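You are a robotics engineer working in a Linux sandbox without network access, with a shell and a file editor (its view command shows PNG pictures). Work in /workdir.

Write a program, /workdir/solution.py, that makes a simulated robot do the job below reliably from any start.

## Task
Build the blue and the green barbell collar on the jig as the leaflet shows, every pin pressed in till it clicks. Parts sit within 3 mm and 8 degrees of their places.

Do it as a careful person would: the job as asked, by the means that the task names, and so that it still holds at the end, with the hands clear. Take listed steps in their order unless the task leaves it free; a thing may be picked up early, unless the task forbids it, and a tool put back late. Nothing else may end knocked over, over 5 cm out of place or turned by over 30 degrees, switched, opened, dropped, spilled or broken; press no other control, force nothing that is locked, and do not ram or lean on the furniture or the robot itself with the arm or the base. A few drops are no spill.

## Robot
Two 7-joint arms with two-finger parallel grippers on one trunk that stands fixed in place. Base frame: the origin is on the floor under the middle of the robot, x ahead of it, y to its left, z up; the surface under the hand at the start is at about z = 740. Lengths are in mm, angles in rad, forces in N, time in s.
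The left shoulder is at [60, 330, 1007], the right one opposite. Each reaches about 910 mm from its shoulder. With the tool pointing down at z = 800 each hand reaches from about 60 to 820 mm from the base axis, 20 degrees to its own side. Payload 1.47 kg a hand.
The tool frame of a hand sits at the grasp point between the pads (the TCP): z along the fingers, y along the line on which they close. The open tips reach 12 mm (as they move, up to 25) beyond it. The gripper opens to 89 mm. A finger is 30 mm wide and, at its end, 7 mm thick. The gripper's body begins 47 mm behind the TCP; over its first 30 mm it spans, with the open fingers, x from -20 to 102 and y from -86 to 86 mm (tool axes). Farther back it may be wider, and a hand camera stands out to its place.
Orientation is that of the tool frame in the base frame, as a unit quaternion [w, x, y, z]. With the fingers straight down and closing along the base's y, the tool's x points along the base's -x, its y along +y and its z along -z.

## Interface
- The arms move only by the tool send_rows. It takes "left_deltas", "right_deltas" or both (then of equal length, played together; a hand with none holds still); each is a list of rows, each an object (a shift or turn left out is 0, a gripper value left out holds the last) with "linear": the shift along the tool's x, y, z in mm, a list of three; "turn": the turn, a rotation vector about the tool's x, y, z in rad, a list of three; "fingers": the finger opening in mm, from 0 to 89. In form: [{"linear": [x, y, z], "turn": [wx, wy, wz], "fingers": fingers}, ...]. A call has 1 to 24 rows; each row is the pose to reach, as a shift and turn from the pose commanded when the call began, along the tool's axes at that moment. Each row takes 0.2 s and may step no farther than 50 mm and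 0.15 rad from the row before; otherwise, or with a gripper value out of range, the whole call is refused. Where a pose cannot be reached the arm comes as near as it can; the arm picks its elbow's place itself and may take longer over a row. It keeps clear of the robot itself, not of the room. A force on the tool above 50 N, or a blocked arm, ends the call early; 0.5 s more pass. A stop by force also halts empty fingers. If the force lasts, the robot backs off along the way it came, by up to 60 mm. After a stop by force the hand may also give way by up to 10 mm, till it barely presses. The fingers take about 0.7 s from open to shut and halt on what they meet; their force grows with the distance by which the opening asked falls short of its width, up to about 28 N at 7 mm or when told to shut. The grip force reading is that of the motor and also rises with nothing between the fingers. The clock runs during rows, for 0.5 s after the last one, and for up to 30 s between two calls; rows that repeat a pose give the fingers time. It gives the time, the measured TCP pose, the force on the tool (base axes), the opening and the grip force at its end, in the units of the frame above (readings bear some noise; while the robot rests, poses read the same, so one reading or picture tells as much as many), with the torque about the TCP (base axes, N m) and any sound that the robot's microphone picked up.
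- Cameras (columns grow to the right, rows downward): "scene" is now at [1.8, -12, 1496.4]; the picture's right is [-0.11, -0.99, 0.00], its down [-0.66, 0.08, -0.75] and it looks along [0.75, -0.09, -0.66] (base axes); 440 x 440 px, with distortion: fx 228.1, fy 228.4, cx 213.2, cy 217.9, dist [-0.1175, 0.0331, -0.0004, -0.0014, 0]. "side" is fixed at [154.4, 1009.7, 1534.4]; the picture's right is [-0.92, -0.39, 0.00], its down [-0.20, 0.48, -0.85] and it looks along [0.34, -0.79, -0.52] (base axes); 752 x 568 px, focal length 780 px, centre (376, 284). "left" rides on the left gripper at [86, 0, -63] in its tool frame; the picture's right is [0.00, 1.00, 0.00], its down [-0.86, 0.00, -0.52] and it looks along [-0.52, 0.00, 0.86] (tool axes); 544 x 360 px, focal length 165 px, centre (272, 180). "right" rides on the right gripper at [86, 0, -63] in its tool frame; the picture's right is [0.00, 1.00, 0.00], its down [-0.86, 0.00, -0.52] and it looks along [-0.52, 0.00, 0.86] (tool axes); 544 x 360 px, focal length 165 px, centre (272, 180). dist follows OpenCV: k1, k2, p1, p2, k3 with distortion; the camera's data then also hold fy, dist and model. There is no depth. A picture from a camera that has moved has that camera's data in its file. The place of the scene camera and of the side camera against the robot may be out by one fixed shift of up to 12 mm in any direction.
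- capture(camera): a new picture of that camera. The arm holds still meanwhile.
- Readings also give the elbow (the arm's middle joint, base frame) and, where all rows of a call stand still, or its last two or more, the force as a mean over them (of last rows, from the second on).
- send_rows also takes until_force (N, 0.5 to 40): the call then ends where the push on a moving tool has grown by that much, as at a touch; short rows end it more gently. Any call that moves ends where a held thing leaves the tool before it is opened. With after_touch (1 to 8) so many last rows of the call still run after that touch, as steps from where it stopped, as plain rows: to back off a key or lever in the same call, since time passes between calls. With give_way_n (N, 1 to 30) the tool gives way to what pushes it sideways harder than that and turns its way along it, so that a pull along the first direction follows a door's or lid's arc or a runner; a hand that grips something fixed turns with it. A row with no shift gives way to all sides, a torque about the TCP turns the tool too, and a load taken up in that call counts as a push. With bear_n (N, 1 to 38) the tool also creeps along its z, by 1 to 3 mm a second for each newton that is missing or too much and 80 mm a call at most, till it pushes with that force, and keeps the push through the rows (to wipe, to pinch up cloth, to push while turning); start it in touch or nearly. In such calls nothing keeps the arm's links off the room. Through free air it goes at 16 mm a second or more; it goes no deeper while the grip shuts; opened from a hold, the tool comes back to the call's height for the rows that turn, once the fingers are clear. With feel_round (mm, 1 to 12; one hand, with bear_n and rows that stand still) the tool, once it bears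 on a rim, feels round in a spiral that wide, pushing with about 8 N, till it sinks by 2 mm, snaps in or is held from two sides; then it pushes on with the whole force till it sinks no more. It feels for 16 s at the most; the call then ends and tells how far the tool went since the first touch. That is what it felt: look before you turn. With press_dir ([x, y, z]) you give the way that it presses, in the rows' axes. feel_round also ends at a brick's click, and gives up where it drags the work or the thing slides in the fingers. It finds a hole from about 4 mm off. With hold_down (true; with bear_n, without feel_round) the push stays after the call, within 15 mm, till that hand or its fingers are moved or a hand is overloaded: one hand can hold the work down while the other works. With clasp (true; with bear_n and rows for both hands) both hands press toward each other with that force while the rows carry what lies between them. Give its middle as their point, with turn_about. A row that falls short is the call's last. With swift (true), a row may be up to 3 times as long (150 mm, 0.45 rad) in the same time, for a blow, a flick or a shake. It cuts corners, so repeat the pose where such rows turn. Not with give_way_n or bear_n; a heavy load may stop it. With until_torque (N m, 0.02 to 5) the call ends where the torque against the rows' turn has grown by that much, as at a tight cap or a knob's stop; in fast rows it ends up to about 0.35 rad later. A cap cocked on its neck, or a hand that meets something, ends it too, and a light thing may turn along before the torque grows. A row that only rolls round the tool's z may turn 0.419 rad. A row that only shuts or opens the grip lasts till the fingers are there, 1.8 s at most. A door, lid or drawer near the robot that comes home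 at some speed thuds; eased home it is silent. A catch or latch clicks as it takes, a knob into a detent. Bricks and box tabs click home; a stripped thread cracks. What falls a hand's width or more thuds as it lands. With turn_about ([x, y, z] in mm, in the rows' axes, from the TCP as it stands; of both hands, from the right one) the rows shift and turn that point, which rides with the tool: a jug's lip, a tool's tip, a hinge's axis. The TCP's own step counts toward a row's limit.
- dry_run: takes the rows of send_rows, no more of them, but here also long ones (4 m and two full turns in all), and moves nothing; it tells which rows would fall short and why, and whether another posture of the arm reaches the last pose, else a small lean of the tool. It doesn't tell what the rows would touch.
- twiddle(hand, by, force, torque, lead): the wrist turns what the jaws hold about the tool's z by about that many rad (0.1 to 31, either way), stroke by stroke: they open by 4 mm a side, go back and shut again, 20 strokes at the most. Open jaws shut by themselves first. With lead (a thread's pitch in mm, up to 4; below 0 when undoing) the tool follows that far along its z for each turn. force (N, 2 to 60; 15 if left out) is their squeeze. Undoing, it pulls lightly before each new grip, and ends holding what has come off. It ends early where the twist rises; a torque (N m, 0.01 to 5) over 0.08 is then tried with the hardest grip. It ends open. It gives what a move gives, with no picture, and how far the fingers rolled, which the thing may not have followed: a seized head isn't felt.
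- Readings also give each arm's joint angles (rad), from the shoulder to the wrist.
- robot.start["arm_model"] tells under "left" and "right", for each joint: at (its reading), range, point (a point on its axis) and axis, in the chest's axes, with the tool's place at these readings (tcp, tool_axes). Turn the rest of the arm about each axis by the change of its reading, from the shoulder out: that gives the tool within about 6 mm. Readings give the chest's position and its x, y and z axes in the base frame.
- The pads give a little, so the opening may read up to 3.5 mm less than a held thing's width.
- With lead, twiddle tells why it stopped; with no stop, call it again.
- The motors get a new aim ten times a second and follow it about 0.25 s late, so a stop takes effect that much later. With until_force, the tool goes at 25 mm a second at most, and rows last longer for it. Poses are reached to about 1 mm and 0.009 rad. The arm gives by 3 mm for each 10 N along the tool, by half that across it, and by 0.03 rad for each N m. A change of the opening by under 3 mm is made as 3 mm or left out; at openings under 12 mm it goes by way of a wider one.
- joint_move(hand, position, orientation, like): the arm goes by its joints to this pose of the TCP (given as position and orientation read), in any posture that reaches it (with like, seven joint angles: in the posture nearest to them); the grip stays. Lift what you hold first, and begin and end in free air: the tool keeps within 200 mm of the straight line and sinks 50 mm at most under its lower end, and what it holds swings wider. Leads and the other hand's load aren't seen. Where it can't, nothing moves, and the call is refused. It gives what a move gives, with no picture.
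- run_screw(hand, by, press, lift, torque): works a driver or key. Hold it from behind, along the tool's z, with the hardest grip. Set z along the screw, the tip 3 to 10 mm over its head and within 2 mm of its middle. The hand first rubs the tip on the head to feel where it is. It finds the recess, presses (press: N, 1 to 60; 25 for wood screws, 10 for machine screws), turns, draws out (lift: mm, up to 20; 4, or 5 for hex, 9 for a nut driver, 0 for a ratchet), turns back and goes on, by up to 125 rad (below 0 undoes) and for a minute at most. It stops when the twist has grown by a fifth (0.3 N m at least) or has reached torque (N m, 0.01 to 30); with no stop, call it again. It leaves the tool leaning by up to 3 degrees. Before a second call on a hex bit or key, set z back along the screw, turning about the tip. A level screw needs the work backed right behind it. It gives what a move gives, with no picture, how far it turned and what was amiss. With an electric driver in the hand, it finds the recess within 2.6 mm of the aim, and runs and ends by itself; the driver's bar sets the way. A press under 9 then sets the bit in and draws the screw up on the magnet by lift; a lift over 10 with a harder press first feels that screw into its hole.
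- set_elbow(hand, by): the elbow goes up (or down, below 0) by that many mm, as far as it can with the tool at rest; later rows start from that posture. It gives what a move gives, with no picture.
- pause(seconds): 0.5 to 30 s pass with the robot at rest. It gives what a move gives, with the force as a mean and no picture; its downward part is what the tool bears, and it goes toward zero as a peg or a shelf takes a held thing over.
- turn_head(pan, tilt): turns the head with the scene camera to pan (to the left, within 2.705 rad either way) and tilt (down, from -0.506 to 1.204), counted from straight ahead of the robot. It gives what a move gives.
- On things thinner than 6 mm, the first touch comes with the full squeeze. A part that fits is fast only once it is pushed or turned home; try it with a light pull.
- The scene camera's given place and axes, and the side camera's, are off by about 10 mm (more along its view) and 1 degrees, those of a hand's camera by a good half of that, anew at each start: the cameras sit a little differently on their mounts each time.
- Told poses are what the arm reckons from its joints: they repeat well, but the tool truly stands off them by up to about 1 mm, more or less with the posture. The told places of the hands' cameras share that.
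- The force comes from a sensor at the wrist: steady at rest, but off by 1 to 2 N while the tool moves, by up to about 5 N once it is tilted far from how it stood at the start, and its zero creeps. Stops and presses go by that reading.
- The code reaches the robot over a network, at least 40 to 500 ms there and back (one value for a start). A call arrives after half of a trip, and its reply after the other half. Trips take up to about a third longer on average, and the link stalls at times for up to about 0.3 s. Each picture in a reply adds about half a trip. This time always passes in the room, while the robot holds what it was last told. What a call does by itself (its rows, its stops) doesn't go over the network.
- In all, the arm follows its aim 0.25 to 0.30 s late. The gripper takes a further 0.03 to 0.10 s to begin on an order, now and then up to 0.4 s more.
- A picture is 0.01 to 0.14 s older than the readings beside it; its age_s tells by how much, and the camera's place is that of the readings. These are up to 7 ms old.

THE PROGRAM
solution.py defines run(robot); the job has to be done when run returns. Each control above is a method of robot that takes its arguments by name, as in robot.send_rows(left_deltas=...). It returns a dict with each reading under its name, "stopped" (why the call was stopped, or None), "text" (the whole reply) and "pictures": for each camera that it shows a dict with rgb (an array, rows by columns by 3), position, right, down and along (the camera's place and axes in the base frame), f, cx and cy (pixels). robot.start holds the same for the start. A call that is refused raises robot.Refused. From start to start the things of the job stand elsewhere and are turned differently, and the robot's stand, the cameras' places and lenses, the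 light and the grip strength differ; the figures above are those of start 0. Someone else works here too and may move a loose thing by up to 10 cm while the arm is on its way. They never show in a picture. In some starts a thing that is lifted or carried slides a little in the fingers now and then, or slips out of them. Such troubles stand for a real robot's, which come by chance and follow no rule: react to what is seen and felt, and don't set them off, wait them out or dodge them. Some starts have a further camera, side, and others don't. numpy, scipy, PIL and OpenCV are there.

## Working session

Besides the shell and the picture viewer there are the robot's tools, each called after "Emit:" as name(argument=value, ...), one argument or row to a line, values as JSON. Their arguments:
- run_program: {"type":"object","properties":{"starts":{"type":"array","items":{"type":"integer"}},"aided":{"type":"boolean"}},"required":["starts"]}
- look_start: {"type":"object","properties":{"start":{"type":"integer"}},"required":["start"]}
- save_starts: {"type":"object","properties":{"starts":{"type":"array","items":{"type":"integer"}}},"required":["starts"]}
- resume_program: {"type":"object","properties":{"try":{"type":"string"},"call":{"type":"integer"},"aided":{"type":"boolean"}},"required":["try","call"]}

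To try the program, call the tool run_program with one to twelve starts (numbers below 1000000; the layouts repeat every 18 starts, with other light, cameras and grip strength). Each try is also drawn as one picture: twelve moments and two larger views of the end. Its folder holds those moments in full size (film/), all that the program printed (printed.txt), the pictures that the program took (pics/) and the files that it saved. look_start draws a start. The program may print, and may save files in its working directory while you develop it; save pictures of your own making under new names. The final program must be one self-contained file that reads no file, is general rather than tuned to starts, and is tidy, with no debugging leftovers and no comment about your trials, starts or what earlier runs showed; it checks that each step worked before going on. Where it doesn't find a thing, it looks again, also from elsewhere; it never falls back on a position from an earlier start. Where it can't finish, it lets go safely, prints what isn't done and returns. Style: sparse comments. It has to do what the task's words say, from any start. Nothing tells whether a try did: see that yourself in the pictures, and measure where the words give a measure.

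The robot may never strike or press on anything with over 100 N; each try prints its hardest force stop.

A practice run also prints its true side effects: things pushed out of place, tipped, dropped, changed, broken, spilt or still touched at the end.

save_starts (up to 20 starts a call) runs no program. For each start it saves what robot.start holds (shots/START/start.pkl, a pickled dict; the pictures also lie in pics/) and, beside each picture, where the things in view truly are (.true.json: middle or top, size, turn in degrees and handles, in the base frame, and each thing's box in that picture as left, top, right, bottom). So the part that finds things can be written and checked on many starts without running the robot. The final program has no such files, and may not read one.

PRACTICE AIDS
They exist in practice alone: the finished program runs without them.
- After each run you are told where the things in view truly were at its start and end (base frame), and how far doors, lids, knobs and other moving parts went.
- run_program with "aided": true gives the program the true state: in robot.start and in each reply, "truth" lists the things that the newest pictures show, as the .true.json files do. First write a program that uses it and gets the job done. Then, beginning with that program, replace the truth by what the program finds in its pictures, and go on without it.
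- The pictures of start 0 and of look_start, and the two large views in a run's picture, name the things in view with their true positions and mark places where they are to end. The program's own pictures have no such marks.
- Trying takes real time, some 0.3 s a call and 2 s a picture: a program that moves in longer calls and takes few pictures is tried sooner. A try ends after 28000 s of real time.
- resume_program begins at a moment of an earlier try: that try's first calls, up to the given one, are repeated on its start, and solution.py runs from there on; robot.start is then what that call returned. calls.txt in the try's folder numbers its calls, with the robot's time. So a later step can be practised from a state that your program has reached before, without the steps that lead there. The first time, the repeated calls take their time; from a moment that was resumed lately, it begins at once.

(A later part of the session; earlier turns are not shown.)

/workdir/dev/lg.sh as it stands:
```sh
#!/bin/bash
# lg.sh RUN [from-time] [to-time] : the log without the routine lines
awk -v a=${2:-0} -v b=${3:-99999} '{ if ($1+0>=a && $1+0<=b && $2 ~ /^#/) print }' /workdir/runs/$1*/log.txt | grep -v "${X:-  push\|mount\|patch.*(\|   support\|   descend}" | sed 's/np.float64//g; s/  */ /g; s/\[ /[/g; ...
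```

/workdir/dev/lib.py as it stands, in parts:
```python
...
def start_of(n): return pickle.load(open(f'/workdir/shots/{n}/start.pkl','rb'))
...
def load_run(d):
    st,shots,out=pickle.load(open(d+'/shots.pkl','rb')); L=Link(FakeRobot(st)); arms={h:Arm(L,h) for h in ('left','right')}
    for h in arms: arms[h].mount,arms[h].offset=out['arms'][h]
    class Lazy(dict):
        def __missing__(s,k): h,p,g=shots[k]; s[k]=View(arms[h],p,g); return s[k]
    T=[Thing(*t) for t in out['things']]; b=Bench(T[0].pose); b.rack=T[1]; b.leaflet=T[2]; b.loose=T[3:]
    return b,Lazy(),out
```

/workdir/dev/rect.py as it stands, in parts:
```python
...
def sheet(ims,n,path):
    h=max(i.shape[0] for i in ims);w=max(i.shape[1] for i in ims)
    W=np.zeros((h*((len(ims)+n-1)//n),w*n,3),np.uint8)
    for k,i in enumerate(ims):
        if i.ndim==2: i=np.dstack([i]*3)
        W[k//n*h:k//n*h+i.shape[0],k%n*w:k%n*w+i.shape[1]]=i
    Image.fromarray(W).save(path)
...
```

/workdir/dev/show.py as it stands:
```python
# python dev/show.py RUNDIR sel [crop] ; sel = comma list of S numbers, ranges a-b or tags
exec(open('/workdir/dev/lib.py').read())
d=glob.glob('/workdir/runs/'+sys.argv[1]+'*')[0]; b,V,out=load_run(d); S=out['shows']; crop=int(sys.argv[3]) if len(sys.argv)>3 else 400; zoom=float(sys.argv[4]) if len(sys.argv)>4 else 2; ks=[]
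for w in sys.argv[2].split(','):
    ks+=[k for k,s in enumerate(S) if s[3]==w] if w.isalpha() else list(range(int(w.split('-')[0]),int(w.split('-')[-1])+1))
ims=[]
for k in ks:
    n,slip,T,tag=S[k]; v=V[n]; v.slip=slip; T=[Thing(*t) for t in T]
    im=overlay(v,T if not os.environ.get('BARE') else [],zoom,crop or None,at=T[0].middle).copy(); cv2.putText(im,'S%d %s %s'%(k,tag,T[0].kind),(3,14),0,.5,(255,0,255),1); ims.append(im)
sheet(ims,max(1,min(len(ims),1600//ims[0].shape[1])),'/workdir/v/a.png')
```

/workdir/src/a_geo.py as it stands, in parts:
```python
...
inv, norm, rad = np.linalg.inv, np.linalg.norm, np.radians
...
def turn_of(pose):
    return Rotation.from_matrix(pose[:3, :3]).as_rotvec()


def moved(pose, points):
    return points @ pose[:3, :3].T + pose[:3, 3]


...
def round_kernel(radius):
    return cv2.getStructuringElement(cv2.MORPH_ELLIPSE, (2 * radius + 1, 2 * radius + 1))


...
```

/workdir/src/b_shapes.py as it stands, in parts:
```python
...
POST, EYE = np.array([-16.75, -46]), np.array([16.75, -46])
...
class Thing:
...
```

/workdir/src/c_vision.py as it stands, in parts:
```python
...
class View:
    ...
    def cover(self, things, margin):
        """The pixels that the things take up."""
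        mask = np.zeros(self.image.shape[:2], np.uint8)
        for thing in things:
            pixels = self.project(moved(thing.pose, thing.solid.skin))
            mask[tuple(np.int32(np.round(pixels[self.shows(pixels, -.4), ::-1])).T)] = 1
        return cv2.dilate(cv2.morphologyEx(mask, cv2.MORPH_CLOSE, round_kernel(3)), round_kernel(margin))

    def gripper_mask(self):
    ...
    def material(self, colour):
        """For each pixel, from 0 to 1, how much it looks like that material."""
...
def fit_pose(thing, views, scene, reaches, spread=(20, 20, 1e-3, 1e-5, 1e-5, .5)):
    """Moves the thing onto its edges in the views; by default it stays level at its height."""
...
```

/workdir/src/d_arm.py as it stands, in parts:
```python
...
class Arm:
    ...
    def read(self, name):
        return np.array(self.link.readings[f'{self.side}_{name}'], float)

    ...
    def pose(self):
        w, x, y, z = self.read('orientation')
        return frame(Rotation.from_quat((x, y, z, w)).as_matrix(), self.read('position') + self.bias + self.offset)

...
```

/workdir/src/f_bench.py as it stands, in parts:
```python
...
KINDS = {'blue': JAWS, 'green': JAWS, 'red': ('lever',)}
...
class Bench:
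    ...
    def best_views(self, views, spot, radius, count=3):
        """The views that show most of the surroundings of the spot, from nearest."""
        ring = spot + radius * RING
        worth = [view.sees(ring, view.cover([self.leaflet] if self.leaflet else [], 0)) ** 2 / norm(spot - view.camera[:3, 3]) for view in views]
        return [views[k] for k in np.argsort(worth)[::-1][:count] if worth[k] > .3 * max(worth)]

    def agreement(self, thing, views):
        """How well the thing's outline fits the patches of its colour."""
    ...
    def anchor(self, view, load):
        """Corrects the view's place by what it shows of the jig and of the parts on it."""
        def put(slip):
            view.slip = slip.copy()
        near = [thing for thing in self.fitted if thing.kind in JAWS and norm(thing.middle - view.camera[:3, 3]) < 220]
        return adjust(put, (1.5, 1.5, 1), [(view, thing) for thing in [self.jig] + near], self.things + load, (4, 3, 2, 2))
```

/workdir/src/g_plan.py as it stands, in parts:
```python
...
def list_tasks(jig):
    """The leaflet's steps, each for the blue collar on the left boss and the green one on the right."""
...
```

```bash
cd /workdir && dev/lg.sh 013_start15 480 1290 | cut -c1-150
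```

```text
 482 #309 seat 0.19 [0.3 0.2 0.2] [-2.4 -1.3 0.7]
 486 #313 placed 0.8 357 3.11 [-1.1 -0.2 0.4] [-1.2 0.3 -2.4] S20
 486 #313 PLAN lever of the green collar right 3.86 True opening 25.1 lean 8.0 8.0
 497 #318 relocate lever 0.87 337 [383.2 -341.3 750.3] S21
 511 #329 grip lever gap 9.1 width 9.1 miss [-0.7 0.4 -0.2] [0.7 0.8 -0.7]
 522 #335 inspect lever anchor 0.78 1373 [0.2 0. 0.2] held 0.80 311 1 [-0.4 -0.1 -0.1] [-0.3 0. 0.1] S22
 531 #342 seat 0.24 [-0.1 0.5 0.2] [-0.1 0.4 -0.6]
 535 #346 placed 0.87 318 1.8 [-0.8 0.1 0.7] [-0.8 0.3 -1.] S23
 610 #397 patch blue [559.9 49. 755.5] None
 610 #397 glints [(0.79, ([317., -153.])), (0.79, ([325., 19.])), (0.77, ([389., -221.])), (0.75, ([433., 259.])), (0.74, ([463., -85.])), (0.73, ([49
 631 #405 pin [317.2 -153.2 744.5] [(0.83), (0.82), (0.68)] [323.3 -155.8 746.1] S24
 631 #405 PLAN pin of the blue lever left 0.62 True opening 27.8 lean 47.0 37.0
 642 #409 > left hand out of reach, approached as far as the arm can: row 14 (row 14: the arm would meet the robot's body; short by 15.0 mm and 0.035 
 642 #409 SETBACK the arm fell short
 642 #409 PLAN pin of the blue lever left 0.62 True opening 27.8 lean 47.0 37.0
 645 #410 > left hand out of reach, approached as far as the arm can: row 3 (row 3: the arm would meet the robot's body; short by 24.0 mm and 0.052 ra
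 645 #410 SETBACK the arm fell short
 645 #410 PLAN pin of the blue lever left 0.62 True opening 27.8 lean 47.0 37.0
 650 #413 relocate pin 0.56 151 [323.3 -154.8 746.1] S25
 663 #423 grip pin gap 11.5 width 11.8 miss [0.7 -0.4 -2.5] [0.5 0.4 0.5]
 671 #428 base ((0.8413461538461539), 208) [-1.2 0. 0.4] [0.2 1.2 -2.2]
 671 #428 inspect pin anchor 0.67 1129 [-0. 0.8 0.1] held 0.84 108 1 [-0.2 -0. -0.1] [0. 0.3 0.] S26
 677 #433 enter 7.42 [0.6 -0.3 32.4] [0.3 0.2 0.4]
 677 #433 SETBACK it does not find its way in
 681 #437 base ((0.865979381443299), 194) [-1.3 0.2 0.3] [0.1 1.1 -2.]
 681 #437 inspect pin anchor 0.67 1138 [-0.1 0.6 0.4] held 0.80 106 1 [-0.2 0.1 -0.] [-0. 0.2 0.] S27
 687 #442 enter 7.57 [1. 0.3 32.6] [0.3 0.2 0.5]
 687 #442 SETBACK it does not find its way in
 692 #446 base ((0.8629441624365483), 197) [-1.2 0.3 0.3] [0.1 1.1 -1.6]
 692 #446 inspect pin anchor 0.66 1133 [-0.1 0.7 0.2] held 0.75 106 1 [-0.3 0. 0.] [-0. 0. 0.] S28
 695 #449 enter 7.59 [-0. 0.1 32.6] [0. -0.1 0.4]
 695 #449 SETBACK it does not find its way in
 700 #453 base ((0.8134715025906736), 193) [-1.1 0.4 0.3] [0.1 1. -1.5]
 700 #453 inspect pin anchor 0.67 1137 [-0.2 0.8 0.5] held 0.76 106 1 [-0.1 0. 0.1] [-0. 0.2 0.] S29
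 703 #455 enter 7.89 [0.3 -0.6 32.9] [-0.1 -0.3 0.5]
 703 #455 SETBACK it does not find its way in
 708 #459 base ((0.8382352941176471), 204) [-1.1 0.6 0.2] [0.1 0.9 -1.3]
 708 #459 inspect pin anchor 0.65 1119 [0. 0.8 0.2] held 0.79 108 1 [-0.2 0. 0.1] [-0.1 0. 0.1] S30
 715 #464 enter 7.59 [-0.1 0.3 32.6] [0.3 0. 0.5]
 715 #464 SETBACK it does not find its way in
 719 #468 base ((0.896551724137931), 203) [-1.1 0.7 0.2] [0. 0.9 -1.1]
 719 #468 inspect pin anchor 0.66 1122 [-0.2 0.5 0.4] held 0.80 108 1 [-0.2 0. 0.1] [-0.1 0.1 0.] S31
 722 #470 enter -0.12 [-0.3 0.2 24.9] [0.2 0.2 0.]
 724 #471 start 3.78 [0.1 0.4 20.8] [0.1 0.6 0.4]
 728 #475 started ((0.5690005321841721), 109) S32
 736 #482 touch [0.3 -0. 22.]
 755 #497 > heard: snap
 758 #500 pressed -0.19 1 S33
 767 #506 pin [325.2 18.8 744.5] [(0.96), (1.05), (0.53)] [328.9 22.7 746.1] S34
 767 #506 PLAN pin of the blue catch jaw left 0.35 True opening 27.8 lean 24.0 60.0
 775 #510 relocate pin 0.76 129 [327.1 21.9 746.1] S35
 786 #519 grip pin gap 11.9 width 11.8 miss [-0.1 0.1 -1.2] [-0.1 0.1 0.2]
 793 #524 base ((0.7989690721649485), 194) [-0.2 0. 0.2] [0.1 -0.1 0.2]
 793 #524 inspect pin anchor 0.80 1018 [-0.6 -1. 0.1] held 0.69 65 1 [-0.4 0.1 -0.3] [0. -0.5 0.1] S36
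 799 #529 enter -1.16 [-0.2 -0.4 23.8] [-0.2 0.1 -0.2]
 800 #530 start 3.84 [-0.7 -0.1 20.8] [-0.3 0.2 0.4]
 805 #534 started ((0.7089978036746173), 71) S37
 814 #541 touch [0.3 0.6 19.4]
 831 #555 > heard: snap
 833 #558 pressed 0.58 1 S38
 848 #567 pin [389.2 -221.2 744.5] [(0.92), (0.83), (0.69)] [385.3 -221.6 746.1] S39
 848 #567 PLAN pin of the blue lever jaw right 0.35 True opening 27.8 lean 24.0 60.0
 854 #571 relocate pin 0.58 125 [386.6 -222.1 746.1] S40
 868 #582 grip pin gap 11.9 width 11.8 miss [-0.7 -0.4 -1.8] [0.8 0. -0.7]
 876 #587 base ((0.8532110091743119), 218) [-0.2 0.2 0.5] [-0.3 0.2 -0.2]
 876 #587 inspect pin anchor 0.71 1052 [0.5 0.5 0.4] held 0.68 47 1 [-0.7 -0.1 -0.6] [-0. -0.3 -0.1] S41
 882 #592 enter -1.13 [0. 0.3 23.9] [1. 0.8 -1.7]
 883 #593 start 3.59 [-0.4 0.9 20.6] [1. 0.2 2.7]
 887 #597 started ((0.6617538548898005), 69) S42
 894 #602 touch [0.4 0.4 18.6]
 911 #616 > heard: snap
 914 #619 pressed -0.88 1 S43
 928 #628 pin [433.2 258.8 744.5] [(0.96), (0.78), (0.74)] [435.3 259.1 746.1] S44
 928 #628 PLAN pin of the green lever left 1.35 True opening 27.8 lean 42.0 42.0
 937 #632 relocate pin 0.54 134 [435. 258.6 746.1] S45
 950 #642 grip pin gap 11.9 width 11.8 miss [0.3 -0.1 -1.4] [0.4 0. 1.9]
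 962 #648 base ((0.9049295774647887), 284) [-1.4 -0. 0.7] [0.3 0.7 -0.7]
 962 #648 inspect pin anchor 0.76 988 [0.4 0.2 0.7] held 0.64 98 1 [0.6 -0.5 0.6] [0.2 0.4 -0.] S46
 964 #650 enter 0.97 [0.2 0.3 26.] [-0.3 0.5 0.9]
 966 #651 start 7.0 [-0.1 0.7 24.] [0.2 0.8 0.3]
 970 #655 started ((0.25976496677974176), 116) S47
 975 #659 touch [0.3 -0.4 21.4]
 994 #674 > heard: snap
 996 #677 pressed 0.96 1 S48
1014 #685 pin [463.2 -85.2 744.5] [(0.58), (0.84), (0.53)] [470.3 -87.5 746.1] S49
1014 #685 SWEEP left 11.19 [-0. -104. 0.] None
1043 #702 swept 104.0 0.6 S50
1062 #713 pin [470.4 -183.1 739.9] [(0.47), (0.63), (0.32)] [487.8 -169.4 746.1] S51
1062 #713 pin [447.2 -151.2 744.5] [(0.5), (0.53), (0.39)] [437.9 -149.5 746.1] S52
1062 #713 PLAN pin of the green catch jaw right 0.62 True opening 27.8 lean 47.0 37.0
1069 #717 relocate pin 0.44 134 [489.5 -171. 746.1] S53
1069 #717 patch red [556.9 28.5 755.5] None
1081 #726 grip pin gap 11.5 width 11.8 miss [-0.1 0.2 -1.8] [0.9 0.7 -1.4]
1091 #732 base ((0.9034749034749034), 259) [-0.1 0.6 0.4] [0.1 -0.1 0.3]
1091 #732 inspect pin anchor 0.69 1132 [-0.4 0.5 -0.] held 0.71 108 18 [1.1 0.3 5.4] [-0.3 1.2 0.1] S54
1098 #737 enter 8.14 [-0.3 0.9 33.1] [0.8 0.5 -1.2]
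1098 #737 SETBACK it does not find its way in
1103 #741 base ((0.9015151515151515), 264) [0. 0.8 0.4] [0.2 -0. 0.6]
1103 #741 inspect pin anchor 0.76 1161 [-0.3 0.7 -0.1] held 0.69 98 1 [0.3 -0. 0.] [0. 0.6 0.] S55
1109 #746 enter 7.59 [-0.4 0.3 32.6] [0.8 0.6 -1.3]
1109 #746 SETBACK it does not find its way in
1114 #750 base ((0.8730769230769231), 260) [0.1 0.8 0.4] [0.3 0. 0.8]
1114 #750 inspect pin anchor 0.77 1150 [-0.3 0.7 -0.2] held 0.68 99 1 [0.1 -0. -0.1] [0. 0.3 -0.] S56
1120 #755 enter 7.42 [-0.3 0.6 32.4] [0.6 0.6 -1.3]
1120 #755 SETBACK it does not find its way in
1124 #759 base ((0.9038461538461539), 260) [0.1 0.8 0.4] [0.4 0.1 0.9]
1124 #759 inspect pin anchor 0.76 1146 [0. 0.4 -0.3] held 0.72 98 1 [0. 0. -0.1] [-0.1 0.2 0.1] S57
1130 #764 enter 7.47 [-0.2 0.7 32.5] [0.9 0.8 -1.6]
1130 #764 SETBACK it does not find its way in
1135 #768 base ((0.8846153846153846), 260) [0.1 0.8 0.4] [0.5 0.1 1.]
1135 #768 inspect pin anchor 0.75 1144 [-0. 0.3 -0.3] held 0.75 99 1 [-0. -0.1 -0.1] [-0. 0.1 0.] S58
1141 #773 enter 7.33 [0.1 0.1 32.3] [0.7 0.5 -0.8]
1141 #773 SETBACK it does not find its way in
1145 #777 base ((0.9108527131782945), 258) [0. 0.9 0.3] [0.6 0.1 1.1]
1145 #777 inspect pin anchor 0.76 1136 [-0.1 0.2 -0.2] held 0.73 100 1 [0.1 -0.1 -0.] [0. 0.2 -0.] S59
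1151 #782 enter 7.59 [0.1 0.4 32.6] [0.7 0.3 -1.2]
1151 #782 SETBACK it does not find its way in
1156 #786 base ((0.8996138996138996), 259) [0. 0.9 0.3] [0.6 0.2 1.1]
1156 #786 inspect pin anchor 0.75 1141 [-0.1 0.1 -0.3] held 0.83 100 1 [0.1 -0. -0.1] [0. 0.2 -0.] S60
1162 #791 enter 0.21 [-0.6 0.3 25.2] [0.8 0.6 -2.]
1163 #792 start 2.69 [-0.5 0.3 19.7] [1.2 1.4 2.4]
1168 #796 started ((0.5699991102295893), 108) S61
1174 #801 touch [-0.5 -0.2 20.]
1189 #813 > heard: snap
1191 #816 pressed 1.39 1 S62
1210 #826 pin [493.2 198.8 744.5] [(0.74), (0.74), (0.57)] [496. 196.9 746.1] S63
1210 #826 PLAN pin of the green lever jaw right 0.72 True opening 27.8 lean 24.0 60.0
1222 #832 relocate pin 0.49 129 [494. 198.2 746.1] S64
1236 #844 grip pin gap 11.9 width 11.8 miss [-0. 0.2 -2.] [-0.1 1. -1.3]
1244 #849 base ((0.8571428571428571), 224) [0.4 -0.1 0.4] [-0.1 0.1 -0.3]
1244 #849 inspect pin anchor 0.70 1059 [0.6 0.3 0.1] held 0.80 69 18 [-0.2 -0. -0.2] [0. 8.8 0.] S65
1250 #854 enter 9.43 [0.2 0.7 34.4] [0.9 0.4 -1.5]
1250 #854 SETBACK it does not find its way in
1255 #858 base ((0.8502202643171806), 227) [0.5 -0.2 0.5] [-0.2 0.1 -0.2]
1255 #858 inspect pin anchor 0.68 1154 [0.5 0.2 0.] held 0.85 26 1 [0.1 -0.1 -0.1] [0. -0. -0.] S66
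1261 #863 enter 9.31 [0.3 0.3 34.3] [0.6 0.6 -1.2]
1261 #863 SETBACK it does not find its way in
1265 #867 base ((0.8577777777777778), 225) [0.5 -0.2 0.6] [-0.2 0.1 -0.2]
1265 #867 inspect pin anchor 0.66 1151 [0.4 0.3 -0.] held 0.85 26 1 [0.1 -0. -0.1] [0. 0. -0.] S67
1271 #872 enter 9.26 [-0.2 0.1 34.3] [0.7 0.8 -1.3]
1271 #872 SETBACK it does not find its way in
1276 #876 base ((0.8726415094339622), 212) [0.5 -0.3 0.6] [-0.3 0.2 -0.1]
1276 #876 inspect pin anchor 0.67 1147 [0.5 0.3 -0.] held 0.77 26 1 [0.1 -0. -0.1] [0. -0. 0.] S68
1281 #881 enter 9.05 [0.5 0.3 34.1] [0.4 0.9 -1.4]
1281 #881 SETBACK it does not find its way in
1286 #885 base ((0.8385650224215246), 223) [0.6 -0.3 0.7] [-0.3 0.2 -0.1]
1286 #885 inspect pin anchor 0.69 1146 [0.6 0.1 -0.1] held 0.85 26 1 [0. -0. -0.1] [-0. -0. -0.] S69
```

```bash
cd /workdir && X='mount' dev/lg.sh 013_start3 465 530; grep -v "^ *[0-9]* #" runs/013_start3/log.txt | head -0; dev/lg.sh 013_start4 690 724
```

```text
 472 #264 relocate lever jaw 0.81 402 [591.4 -327.6 759.9] S16
 472 #264 patch green [596.6 -352.8 755.6] None
 472 #264 SETBACK the lever jaw is no longer where it was
 497 #275 patch green [592.2 -324.8 755.6] ('lever jaw', (1.0))
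 497 #275 PLAN lever jaw of the green collar right 0.2 True opening 29.98 lean 0.0 0.0
 504 #278 relocate lever jaw 0.82 396 [591.6 -327.8 759.9] S17
 504 #278 patch green [596.3 -352.1 755.6] None
 504 #278 SETBACK the lever jaw is no longer where it was
 529 #289 patch green [592.2 -324.8 755.6] ('lever jaw', (1.0))
 529 #289 PLAN lever jaw of the green collar right 0.2 True opening 29.98 lean 0.0 0.0
 698 #431 relocate pin 0.66 129 [399.8 -353.6 746.1] S27
 709 #439 grip pin gap 11.6 width 11.8 miss [-0.5 -0.4 -1.6] [0.1 -0.9 -0.6]
 717 #443 > right hand out of reach, approached as far as the arm can: row 1 (row 1: joint 1, 6 at its end (1 is at the shoulder); short by 5.0 mm and 0.035 rad)
 718 #445 base ((0.8340080971659919), 247) [-0.7 0.1 0.6] [-0.1 0.7 -2.2]
 718 #445 inspect pin anchor 0.82 1406 [0.8 0.1 0.4] held 0.59 59 1 [-0.7 -0.3 -0.8] [0.1 0.1 0.1] S28
 720 #446 > right hand out of reach, approached as far as the arm can: row 2 (row 2: joint 1, 6 at its end (1 is at the shoulder); short by 5.0 mm and 0.017 rad)
 721 #447 > right hand out of reach, approached as far as the arm can: row 2 (row 2: joint 1, 6 at its end (1 is at the shoulder); short by 5.0 mm and 0.017 rad)
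 722 #448 > right hand out of reach, approached as far as the arm can: row 1 (row 1: joint 1, 6 at its end (1 is at the shoulder); short by 4.0 mm and 0.017 rad)
 723 #449 > right hand out of reach, approached as far as the arm can: row 1 (row 1: joint 1, 6 at its end (1 is at the shoulder); short by 4.0 mm and 0.017 rad)
 723 #449 SETBACK the arm does not reach its pose
```

```bash
cd /workdir && python dev/show.py 013_start15 26,30,36,41,46,54,59,65,66 520 4
```

```text
(no output)
```

View /workdir/v/a.png

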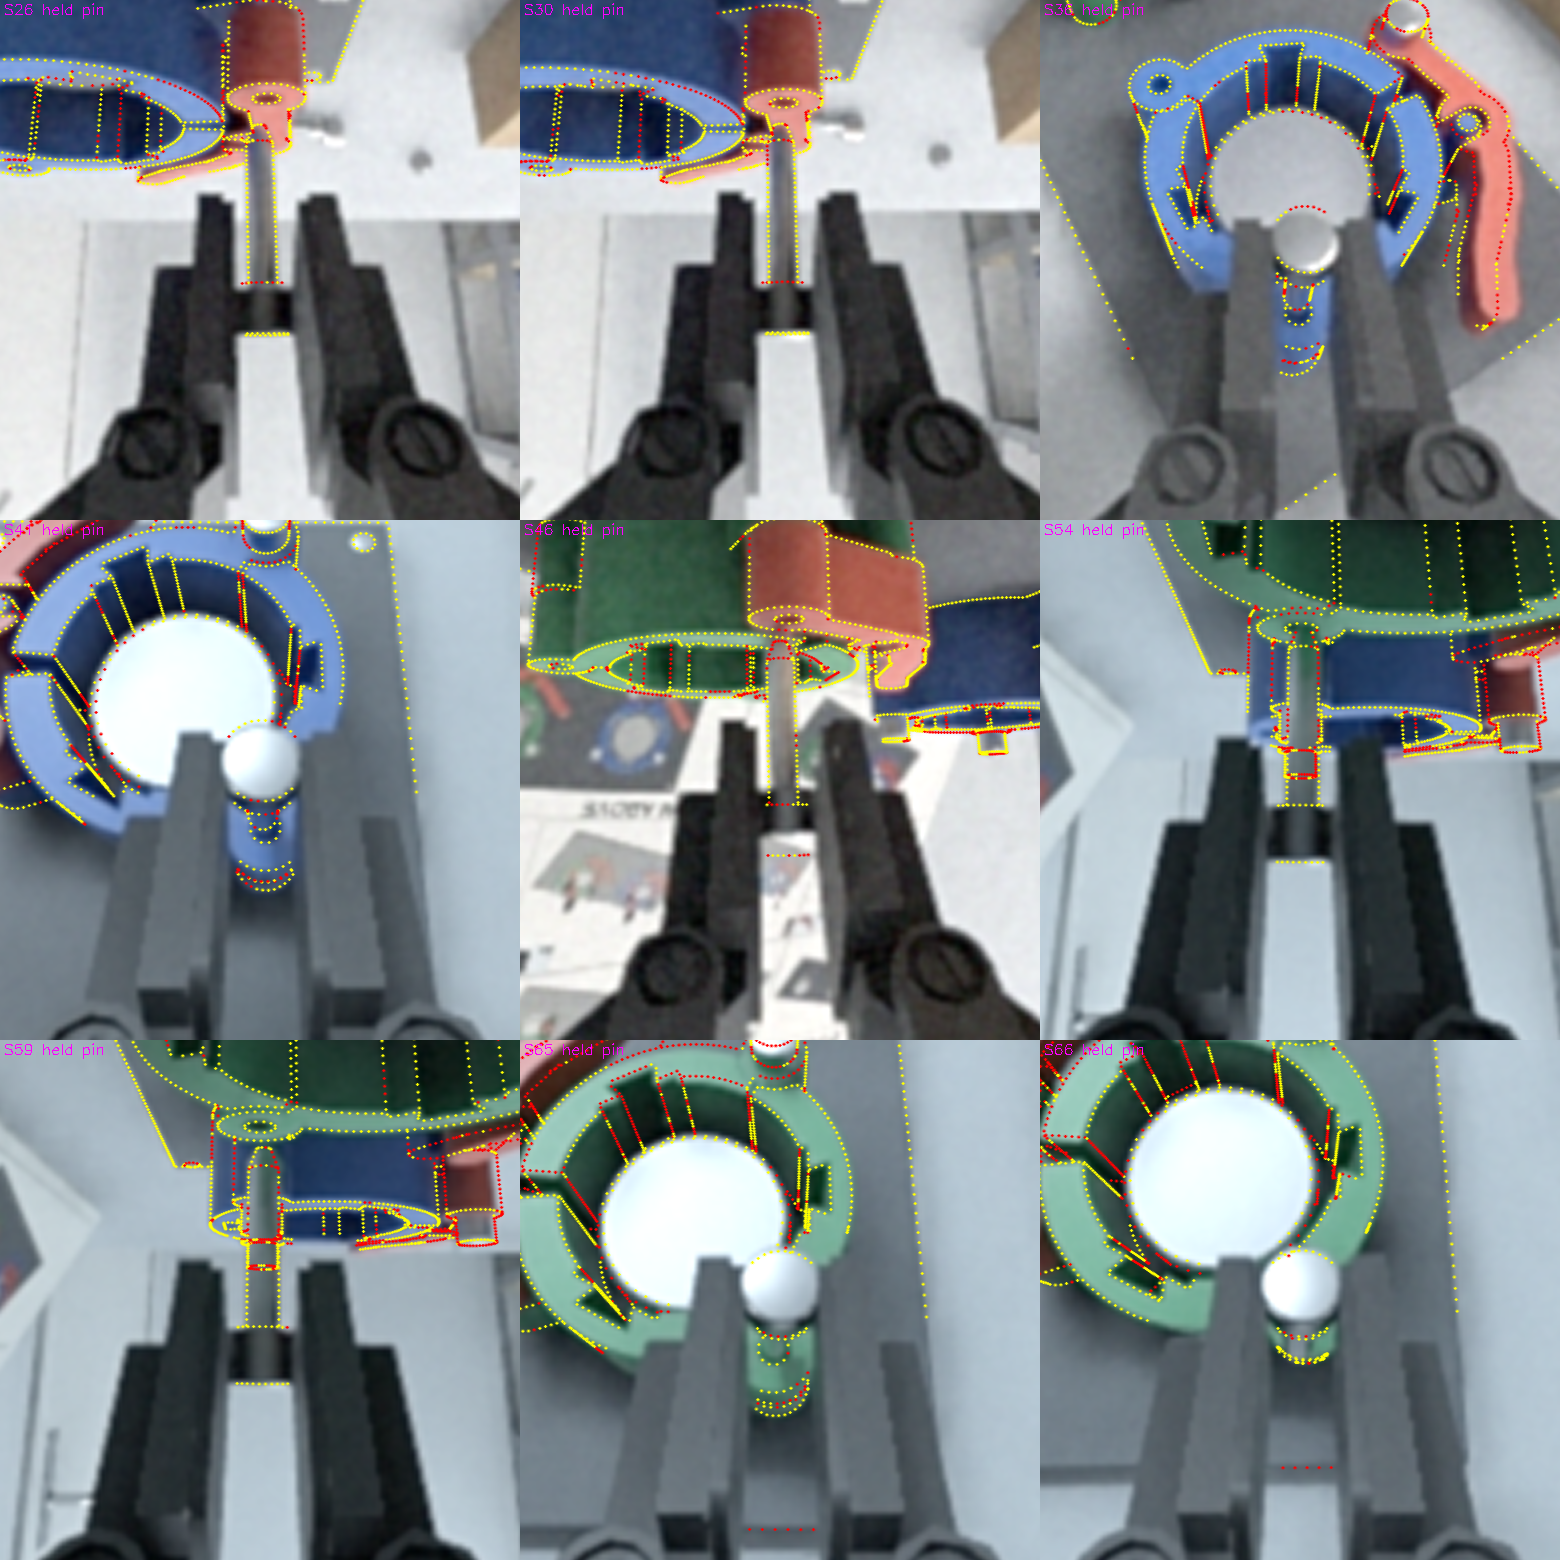

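```bash
cd /workdir && cat > dev/g2.py <<'E'
exec(open('/workdir/dev/lib.py').read())
b,V,out=load_run('runs/013_start3'); S=out['shows']
n,slip,T,tag=S[16]; v=V[n]; t=Thing(*T[0]); b.loose=[]
print(b.agreement(t,[v]))
sheet([np.uint8(v.image),np.uint8(np.dstack([v.material('red'),v.material('green'),v.material('blue')])*255)],2,'v/a.png')
st=start_of(0); print({k:np.round(v,2).tolist() for k,v in st['arm_model']['right'].items() if k in('range','at')})
E
python dev/g2.py; grep -h "descend" runs/013_start15/log.txt | cut -c1-60 | tail -9
```

```text
0.41179776
{'at': [1.48, -0.41, -0.87, 1.98, -0.31, 1.44, -2.44], 'range': [[-3.05, 3.05], [-2.02, 2.06], [-3.05, 3.05], [-0.05, 3.16], [-3.05, 3.05], [-1.66, 3.11], [-3.05, 3.05]]}
 462 #293    descend [-0.   0.5  0.2]
 509 #328    descend [-0.7  0.4 -0.1]
 660 #421    descend [ 0.8 -0.7 -2.8]
 784 #517    descend [ 0.1  0.1 -1.9]
 865 #580    descend [-0.7 -0.5 -1.9]
 947 #640    descend [ 0.2 -0.2 -2.3]
1037 #698    descend [ 0.2  0.1 -1.9]
1079 #724    descend [ 0.   0.2 -1.9]
1234 #842    descend [-0.  -0.  -2.2]
```

View /workdir/v/a.png

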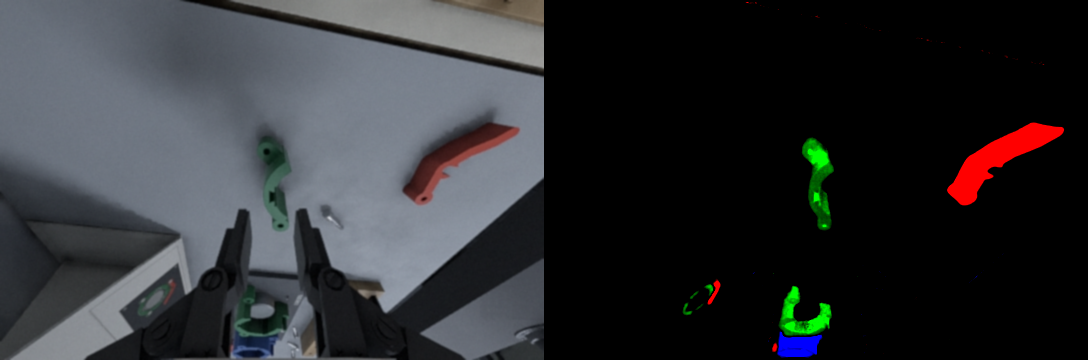

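```bash
cd /workdir && cat > dev/g2.py <<'E'
exec(open('/workdir/dev/lib.py').read())
from collections import defaultdict
D=defaultdict(list); zs=[]
for d in ('013_start3','013_start4','013_start15'):
    b,V,out=load_run('runs/'+d); S=out['shows']; seen=set()
    for n,slip,T,tag in S:
        t=Thing(*T[0])
        if tag not in('pick','placed','held') or t.colour not in KINDS: continue
        v=V[n]; v.slip=slip
        px=v.image[v.gripper_mask()==0][::7]; l=px.mean(1); g=px[(np.ptp(px,axis=1)<.4*l)&(l>=np.percentile(l,60))]; w=np.median(g,0)+1
        im=v.image/w; core=(cv2.erode(v.cover([t],0),round_kernel(2))>0)&(v.gripper_mask()==0)
        D[t.colour].append(im[core])
        if tag=='pick':
            m=sum(v.material(c) for c in('red','green','blue','wood')); ring=(v.cover([t],25)>0)&(cv2.dilate(np.uint8(m>.1),round_kernel(4))==0)&(v.gripper_mask()==0); D['bg'].append(im[ring])
            key=(t.kind,t.colour)
            if key not in seen:
                seen.add(key); views=b.best_views([V[k] for k in range(2,26)],t.middle,35,4); z=t.pose[2,3]
                r=fit_pose(t,views,[],(3,2,2),(2,2,3,1e-5,1e-5,.1)); zs.append((t.kind[:5],round(r[0],2),round(t.pose[2,3]-z,1)))
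print([(a,float(b),float(c)) for a,b,c in zs])
def ov(a,b): return (a-b)/(a+b+.06)
for c,L in D.items():
    for name,(i,j) in (('g-r',(1,0)),('g-b',(1,2)),('b-r',(2,0))):
        per=np.array([np.percentile(ov(p[:,i],p[:,j]),(10,90)) for p in L if len(p)>50]); print(c,name,'p10 min/med',per[:,0].min().round(3),np.median(per[:,0]).round(3),'p90 med/max',np.median(per[:,1]).round(3),per[:,1].max().round(3))
E
python dev/g2.py
```

```text
[('hinge', 0.84, -0.2), ('hinge', 0.86, -0.5), ('catch', 0.84, -0.6), ('catch', 0.83, -0.5), ('lever', 0.84, -1.0), ('lever', 0.79, -0.7), ('hinge', 0.88, 0.1), ('hinge', 0.88, -0.7), ('catch', 0.88, 0.0), ('catch', 0.81, -0.7), ('lever', 0.88, 0.6), ('lever', 0.87, -1.2), ('lever', 0.89, 0.6), ('hinge', 0.87, -0.5), ('hinge', 0.87, -0.5), ('catch', 0.86, -0.4), ('catch', 0.84, -0.5), ('lever', 0.91, -0.5), ('lever', 0.9, -0.7), ('lever', 0.92, -0.7)]
blue g-r p10 min/med 0.034 0.1 p90 med/max 0.233 0.301
blue g-b p10 min/med -0.333 -0.278 p90 med/max -0.182 -0.092
blue b-r p10 min/med 0.128 0.282 p90 med/max 0.474 0.576
bg g-r p10 min/med -0.013 0.001 p90 med/max 0.011 0.033
bg g-b p10 min/med -0.044 -0.011 p90 med/max -0.002 0.022
bg b-r p10 min/med -0.036 0.005 p90 med/max 0.02 0.074
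green g-r p10 min/med 0.133 0.164 p90 med/max 0.341 0.425
green g-b p10 min/med 0.063 0.094 p90 med/max 0.183 0.213
green b-r p10 min/med 0.05 0.069 p90 med/max 0.172 0.249
red g-r p10 min/med -0.522 -0.413 p90 med/max -0.334 -0.159
red g-b p10 min/med -0.006 0.044 p90 med/max 0.094 0.204
red b-r p10 min/med -0.573 -0.486 p90 med/max -0.378 -0.298
```

```bash
cd /workdir && cat > dev/g3.py <<'E'
# track both levers through a run
exec(open('/workdir/dev/lib.py').read())
b,V,out=load_run(glob.glob('runs/'+sys.argv[1]+'*')[0]); S=out['shows']; T=list_tasks(b.jig)
b.loose=[]; b.fitted=[Thing(t.kind,t.colour,t.goals[0]) for t in T[:8]]
for k,(n,slip,TT,tag) in enumerate(S):
    if k<int(sys.argv[2]) or tag not in('placed','started','pressed','swept','held') or (tag=='held' and S[k-1][3]=='held'): continue
    v=V[n]; b.anchor(v,[]); s=''
    for lv,t in zip(b.fitted[6:],T[6:8]):
        r=fit_pose(lv,[v],b.things,(6,4,3,2,2),(3,3,.5,.005,.005,.1)); d=inv(t.goals[0])@lv.pose
        s+=' | %.2f %3d eye %s notch %s %.1f'%(*r,(moved(d,np.r_[EYE,0])[:2]-EYE).round(1),(moved(d,np.r_[POST,0])[:2]-POST).round(1),np.degrees(turn_of(d)[2])) if r[0]>.6 and r[1]>60 else ' | -'
        if not(r[0]>.6 and r[1]>60): lv.pose=t.goals[0]
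    print(k,tag,s)
E
python dev/g3.py 013_start15 20; grep "  push" runs/013_start15/log.txt | sed -n '44,58p' | cut -c1-70
```

```text
20 placed  | 0.80 312 eye [-0.1 -2.3] notch [-0.1 -0.9] -2.3 | -
22 held  | 0.78 221 eye [-0.6 -2.1] notch [-0.6 -0.7] -2.4 | -
23 placed  | 0.81 218 eye [-0.5 -2.2] notch [-0.4 -0.6] -2.8 | 0.88 322 eye [-0.1 -1.4] notch [-0.1 -0.8] -1.0
26 held  | 0.82 229 eye [-0.7 -2.5] notch [-0.7 -1.2] -2.2 | 0.84 177 eye [-0.  -1.5] notch [-0.  -0.9] -1.0
32 started  | 0.74 257 eye [ 0.8 -0.8] notch [ 0.8 -1.7] 1.6 | 0.89 132 eye [-0.  -1.3] notch [-0.  -0.7] -1.0
33 pressed  | 0.76 107 eye [-1.  -0.2] notch [-0.9 -2.6] 4.1 | 0.88 212 eye [-0.  -1.5] notch [-0.  -0.9] -1.1
36 held  | 0.79 257 eye [0.1 0. ] notch [ 0.2 -2.4] 4.1 | 0.82 309 eye [-0.7 -0.5] notch [-0.6  0. ] -1.0
37 started  | 0.77 197 eye [-0.2 -0. ] notch [-0.1 -2.4] 4.0 | 0.76 317 eye [-0.8 -1.3] notch [-0.8 -0.6] -1.2
38 pressed  | 0.83 293 eye [-0.1  0.1] notch [-0.  -2.2] 4.0 | -
41 held  | 0.84 238 eye [-0.3 -0.1] notch [-0.3 -2.3] 3.7 | -
42 started  | 0.86 257 eye [-0.5 -0.6] notch [-0.4 -2.5] 3.3 | -
43 pressed  | 0.85 267 eye [-0.1 -0.4] notch [-0.1 -2.4] 3.4 | 0.77 255 eye [ 0.1 -1.4] notch [ 0.1 -0.8] -1.1
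46 held  | - | 0.90 285 eye [ 0.8 -2.3] notch [ 0.8 -1.8] -0.9
47 started  | 0.69 288 eye [-0.2 -0.1] notch [-0.2 -2. ] 3.3 | 0.92 302 eye [ 1.6 -2. ] notch [ 1.6 -2.3] 0.4
48 pressed  | 0.76 223 eye [-0.1 -0. ] notch [ 0.  -1.9] 3.2 | 0.77 248 eye [ 0.7 -0.1] notch [ 1.1 -5.2] 8.7
50 swept  | - | 0.65 112 eye [0.8 0.3] notch [ 1.3 -5.4] 9.7
54 held  | - | 0.84 219 eye [0.5 0.6] notch [ 0.9 -4.5] 8.7
61 started  | 0.67 221 eye [-0.6  0.7] notch [-0.5 -1.9] 4.4 | 0.80 231 eye [0.5 0.3] notch [ 0.9 -4.6] 8.3
62 pressed  | 0.60  88 eye [-1.   0.2] notch [-0.9 -2.2] 4.0 | 0.84 274 eye [0.2 0.2] notch [ 0.6 -4.8] 8.5
65 held  | 0.77 236 eye [-0.2 -0.1] notch [-0.1 -2.1] 3.4 | 0.84 263 eye [0.3 0.4] notch [ 0.7 -4.6] 8.6
 977 #660   push [-0.5 -0.1  0. ] [0.5 0.3 2.3] 0
 978 #661   push [ 0.3  0.  -0.4] [0.2 0.6 4.2] 0
 979 #662   push [ 1.   0.  -1.1] [0.  0.4 6.3] 0
 980 #663   push [ 0.7  0.1 -1.6] [0.4 1.1 7.9] 0
 982 #664   push [-0.2  0.1 -7.1] [0.3 0.5 4.4] 0
 983 #665   push [ 0.4  0.2 -7.3] [0.  0.8 7.2] 0
 984 #666   push [ 0.8 -0.1 -7.5] [0.3 1.  9.7] 0
 985 #667   push [ 0.9 -0.6 -7.9] [ 0.2  1.5 12. ] 0
 987 #668   push [ 1.1 -0.4 -8. ] [ 0.2  1.3 13.4] 0
 988 #669   push [ 0.9  0.1 -8.4] [ 0.6  1.3 15.7] 0
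 989 #670   push [ 1.3 -0.2 -8.6] [ 0.   1.9 18.3] 0
 990 #671   push [ 0.4  0.3 -9.2] [ 0.8  2.2 20.4] 0
 992 #672   push [ 1.5  0.3 -9.7] [ 1.   2.6 22.5] 0
 993 #673   push [  0.4   1.2 -17.5] [ 3.3  0.8 15.1] 0
 994 #674   push [  0.    0.9 -20.4] [ 2.7  0.7 14.3] 1
```

```bash
cd /workdir && python dev/show.py 013_start15 25,35,40,49,50,51,53,64,47 400 3; grep "   support" runs/013_start15/log.txt | cut -c1-90
```

```text
 650 #413    support (np.float64(0.4841625104282076), 151) [-0.  1. -0.]
 775 #510    support (np.float64(0.6908849870511727), 129) [-1.8 -0.8 -0. ]
 854 #571    support (np.float64(0.5644382709264755), 125) [ 1.3 -0.6 -0. ]
 937 #632    support (np.float64(0.4918835127531593), 134) [-0.3 -0.5  0. ]
1069 #717    support (np.float64(0.3709354724234609), 134) [ 1.7 -1.6 -0. ]
1222 #832    support (np.float64(0.34653713594573415), 129) [-2.   1.3 -0. ]
```

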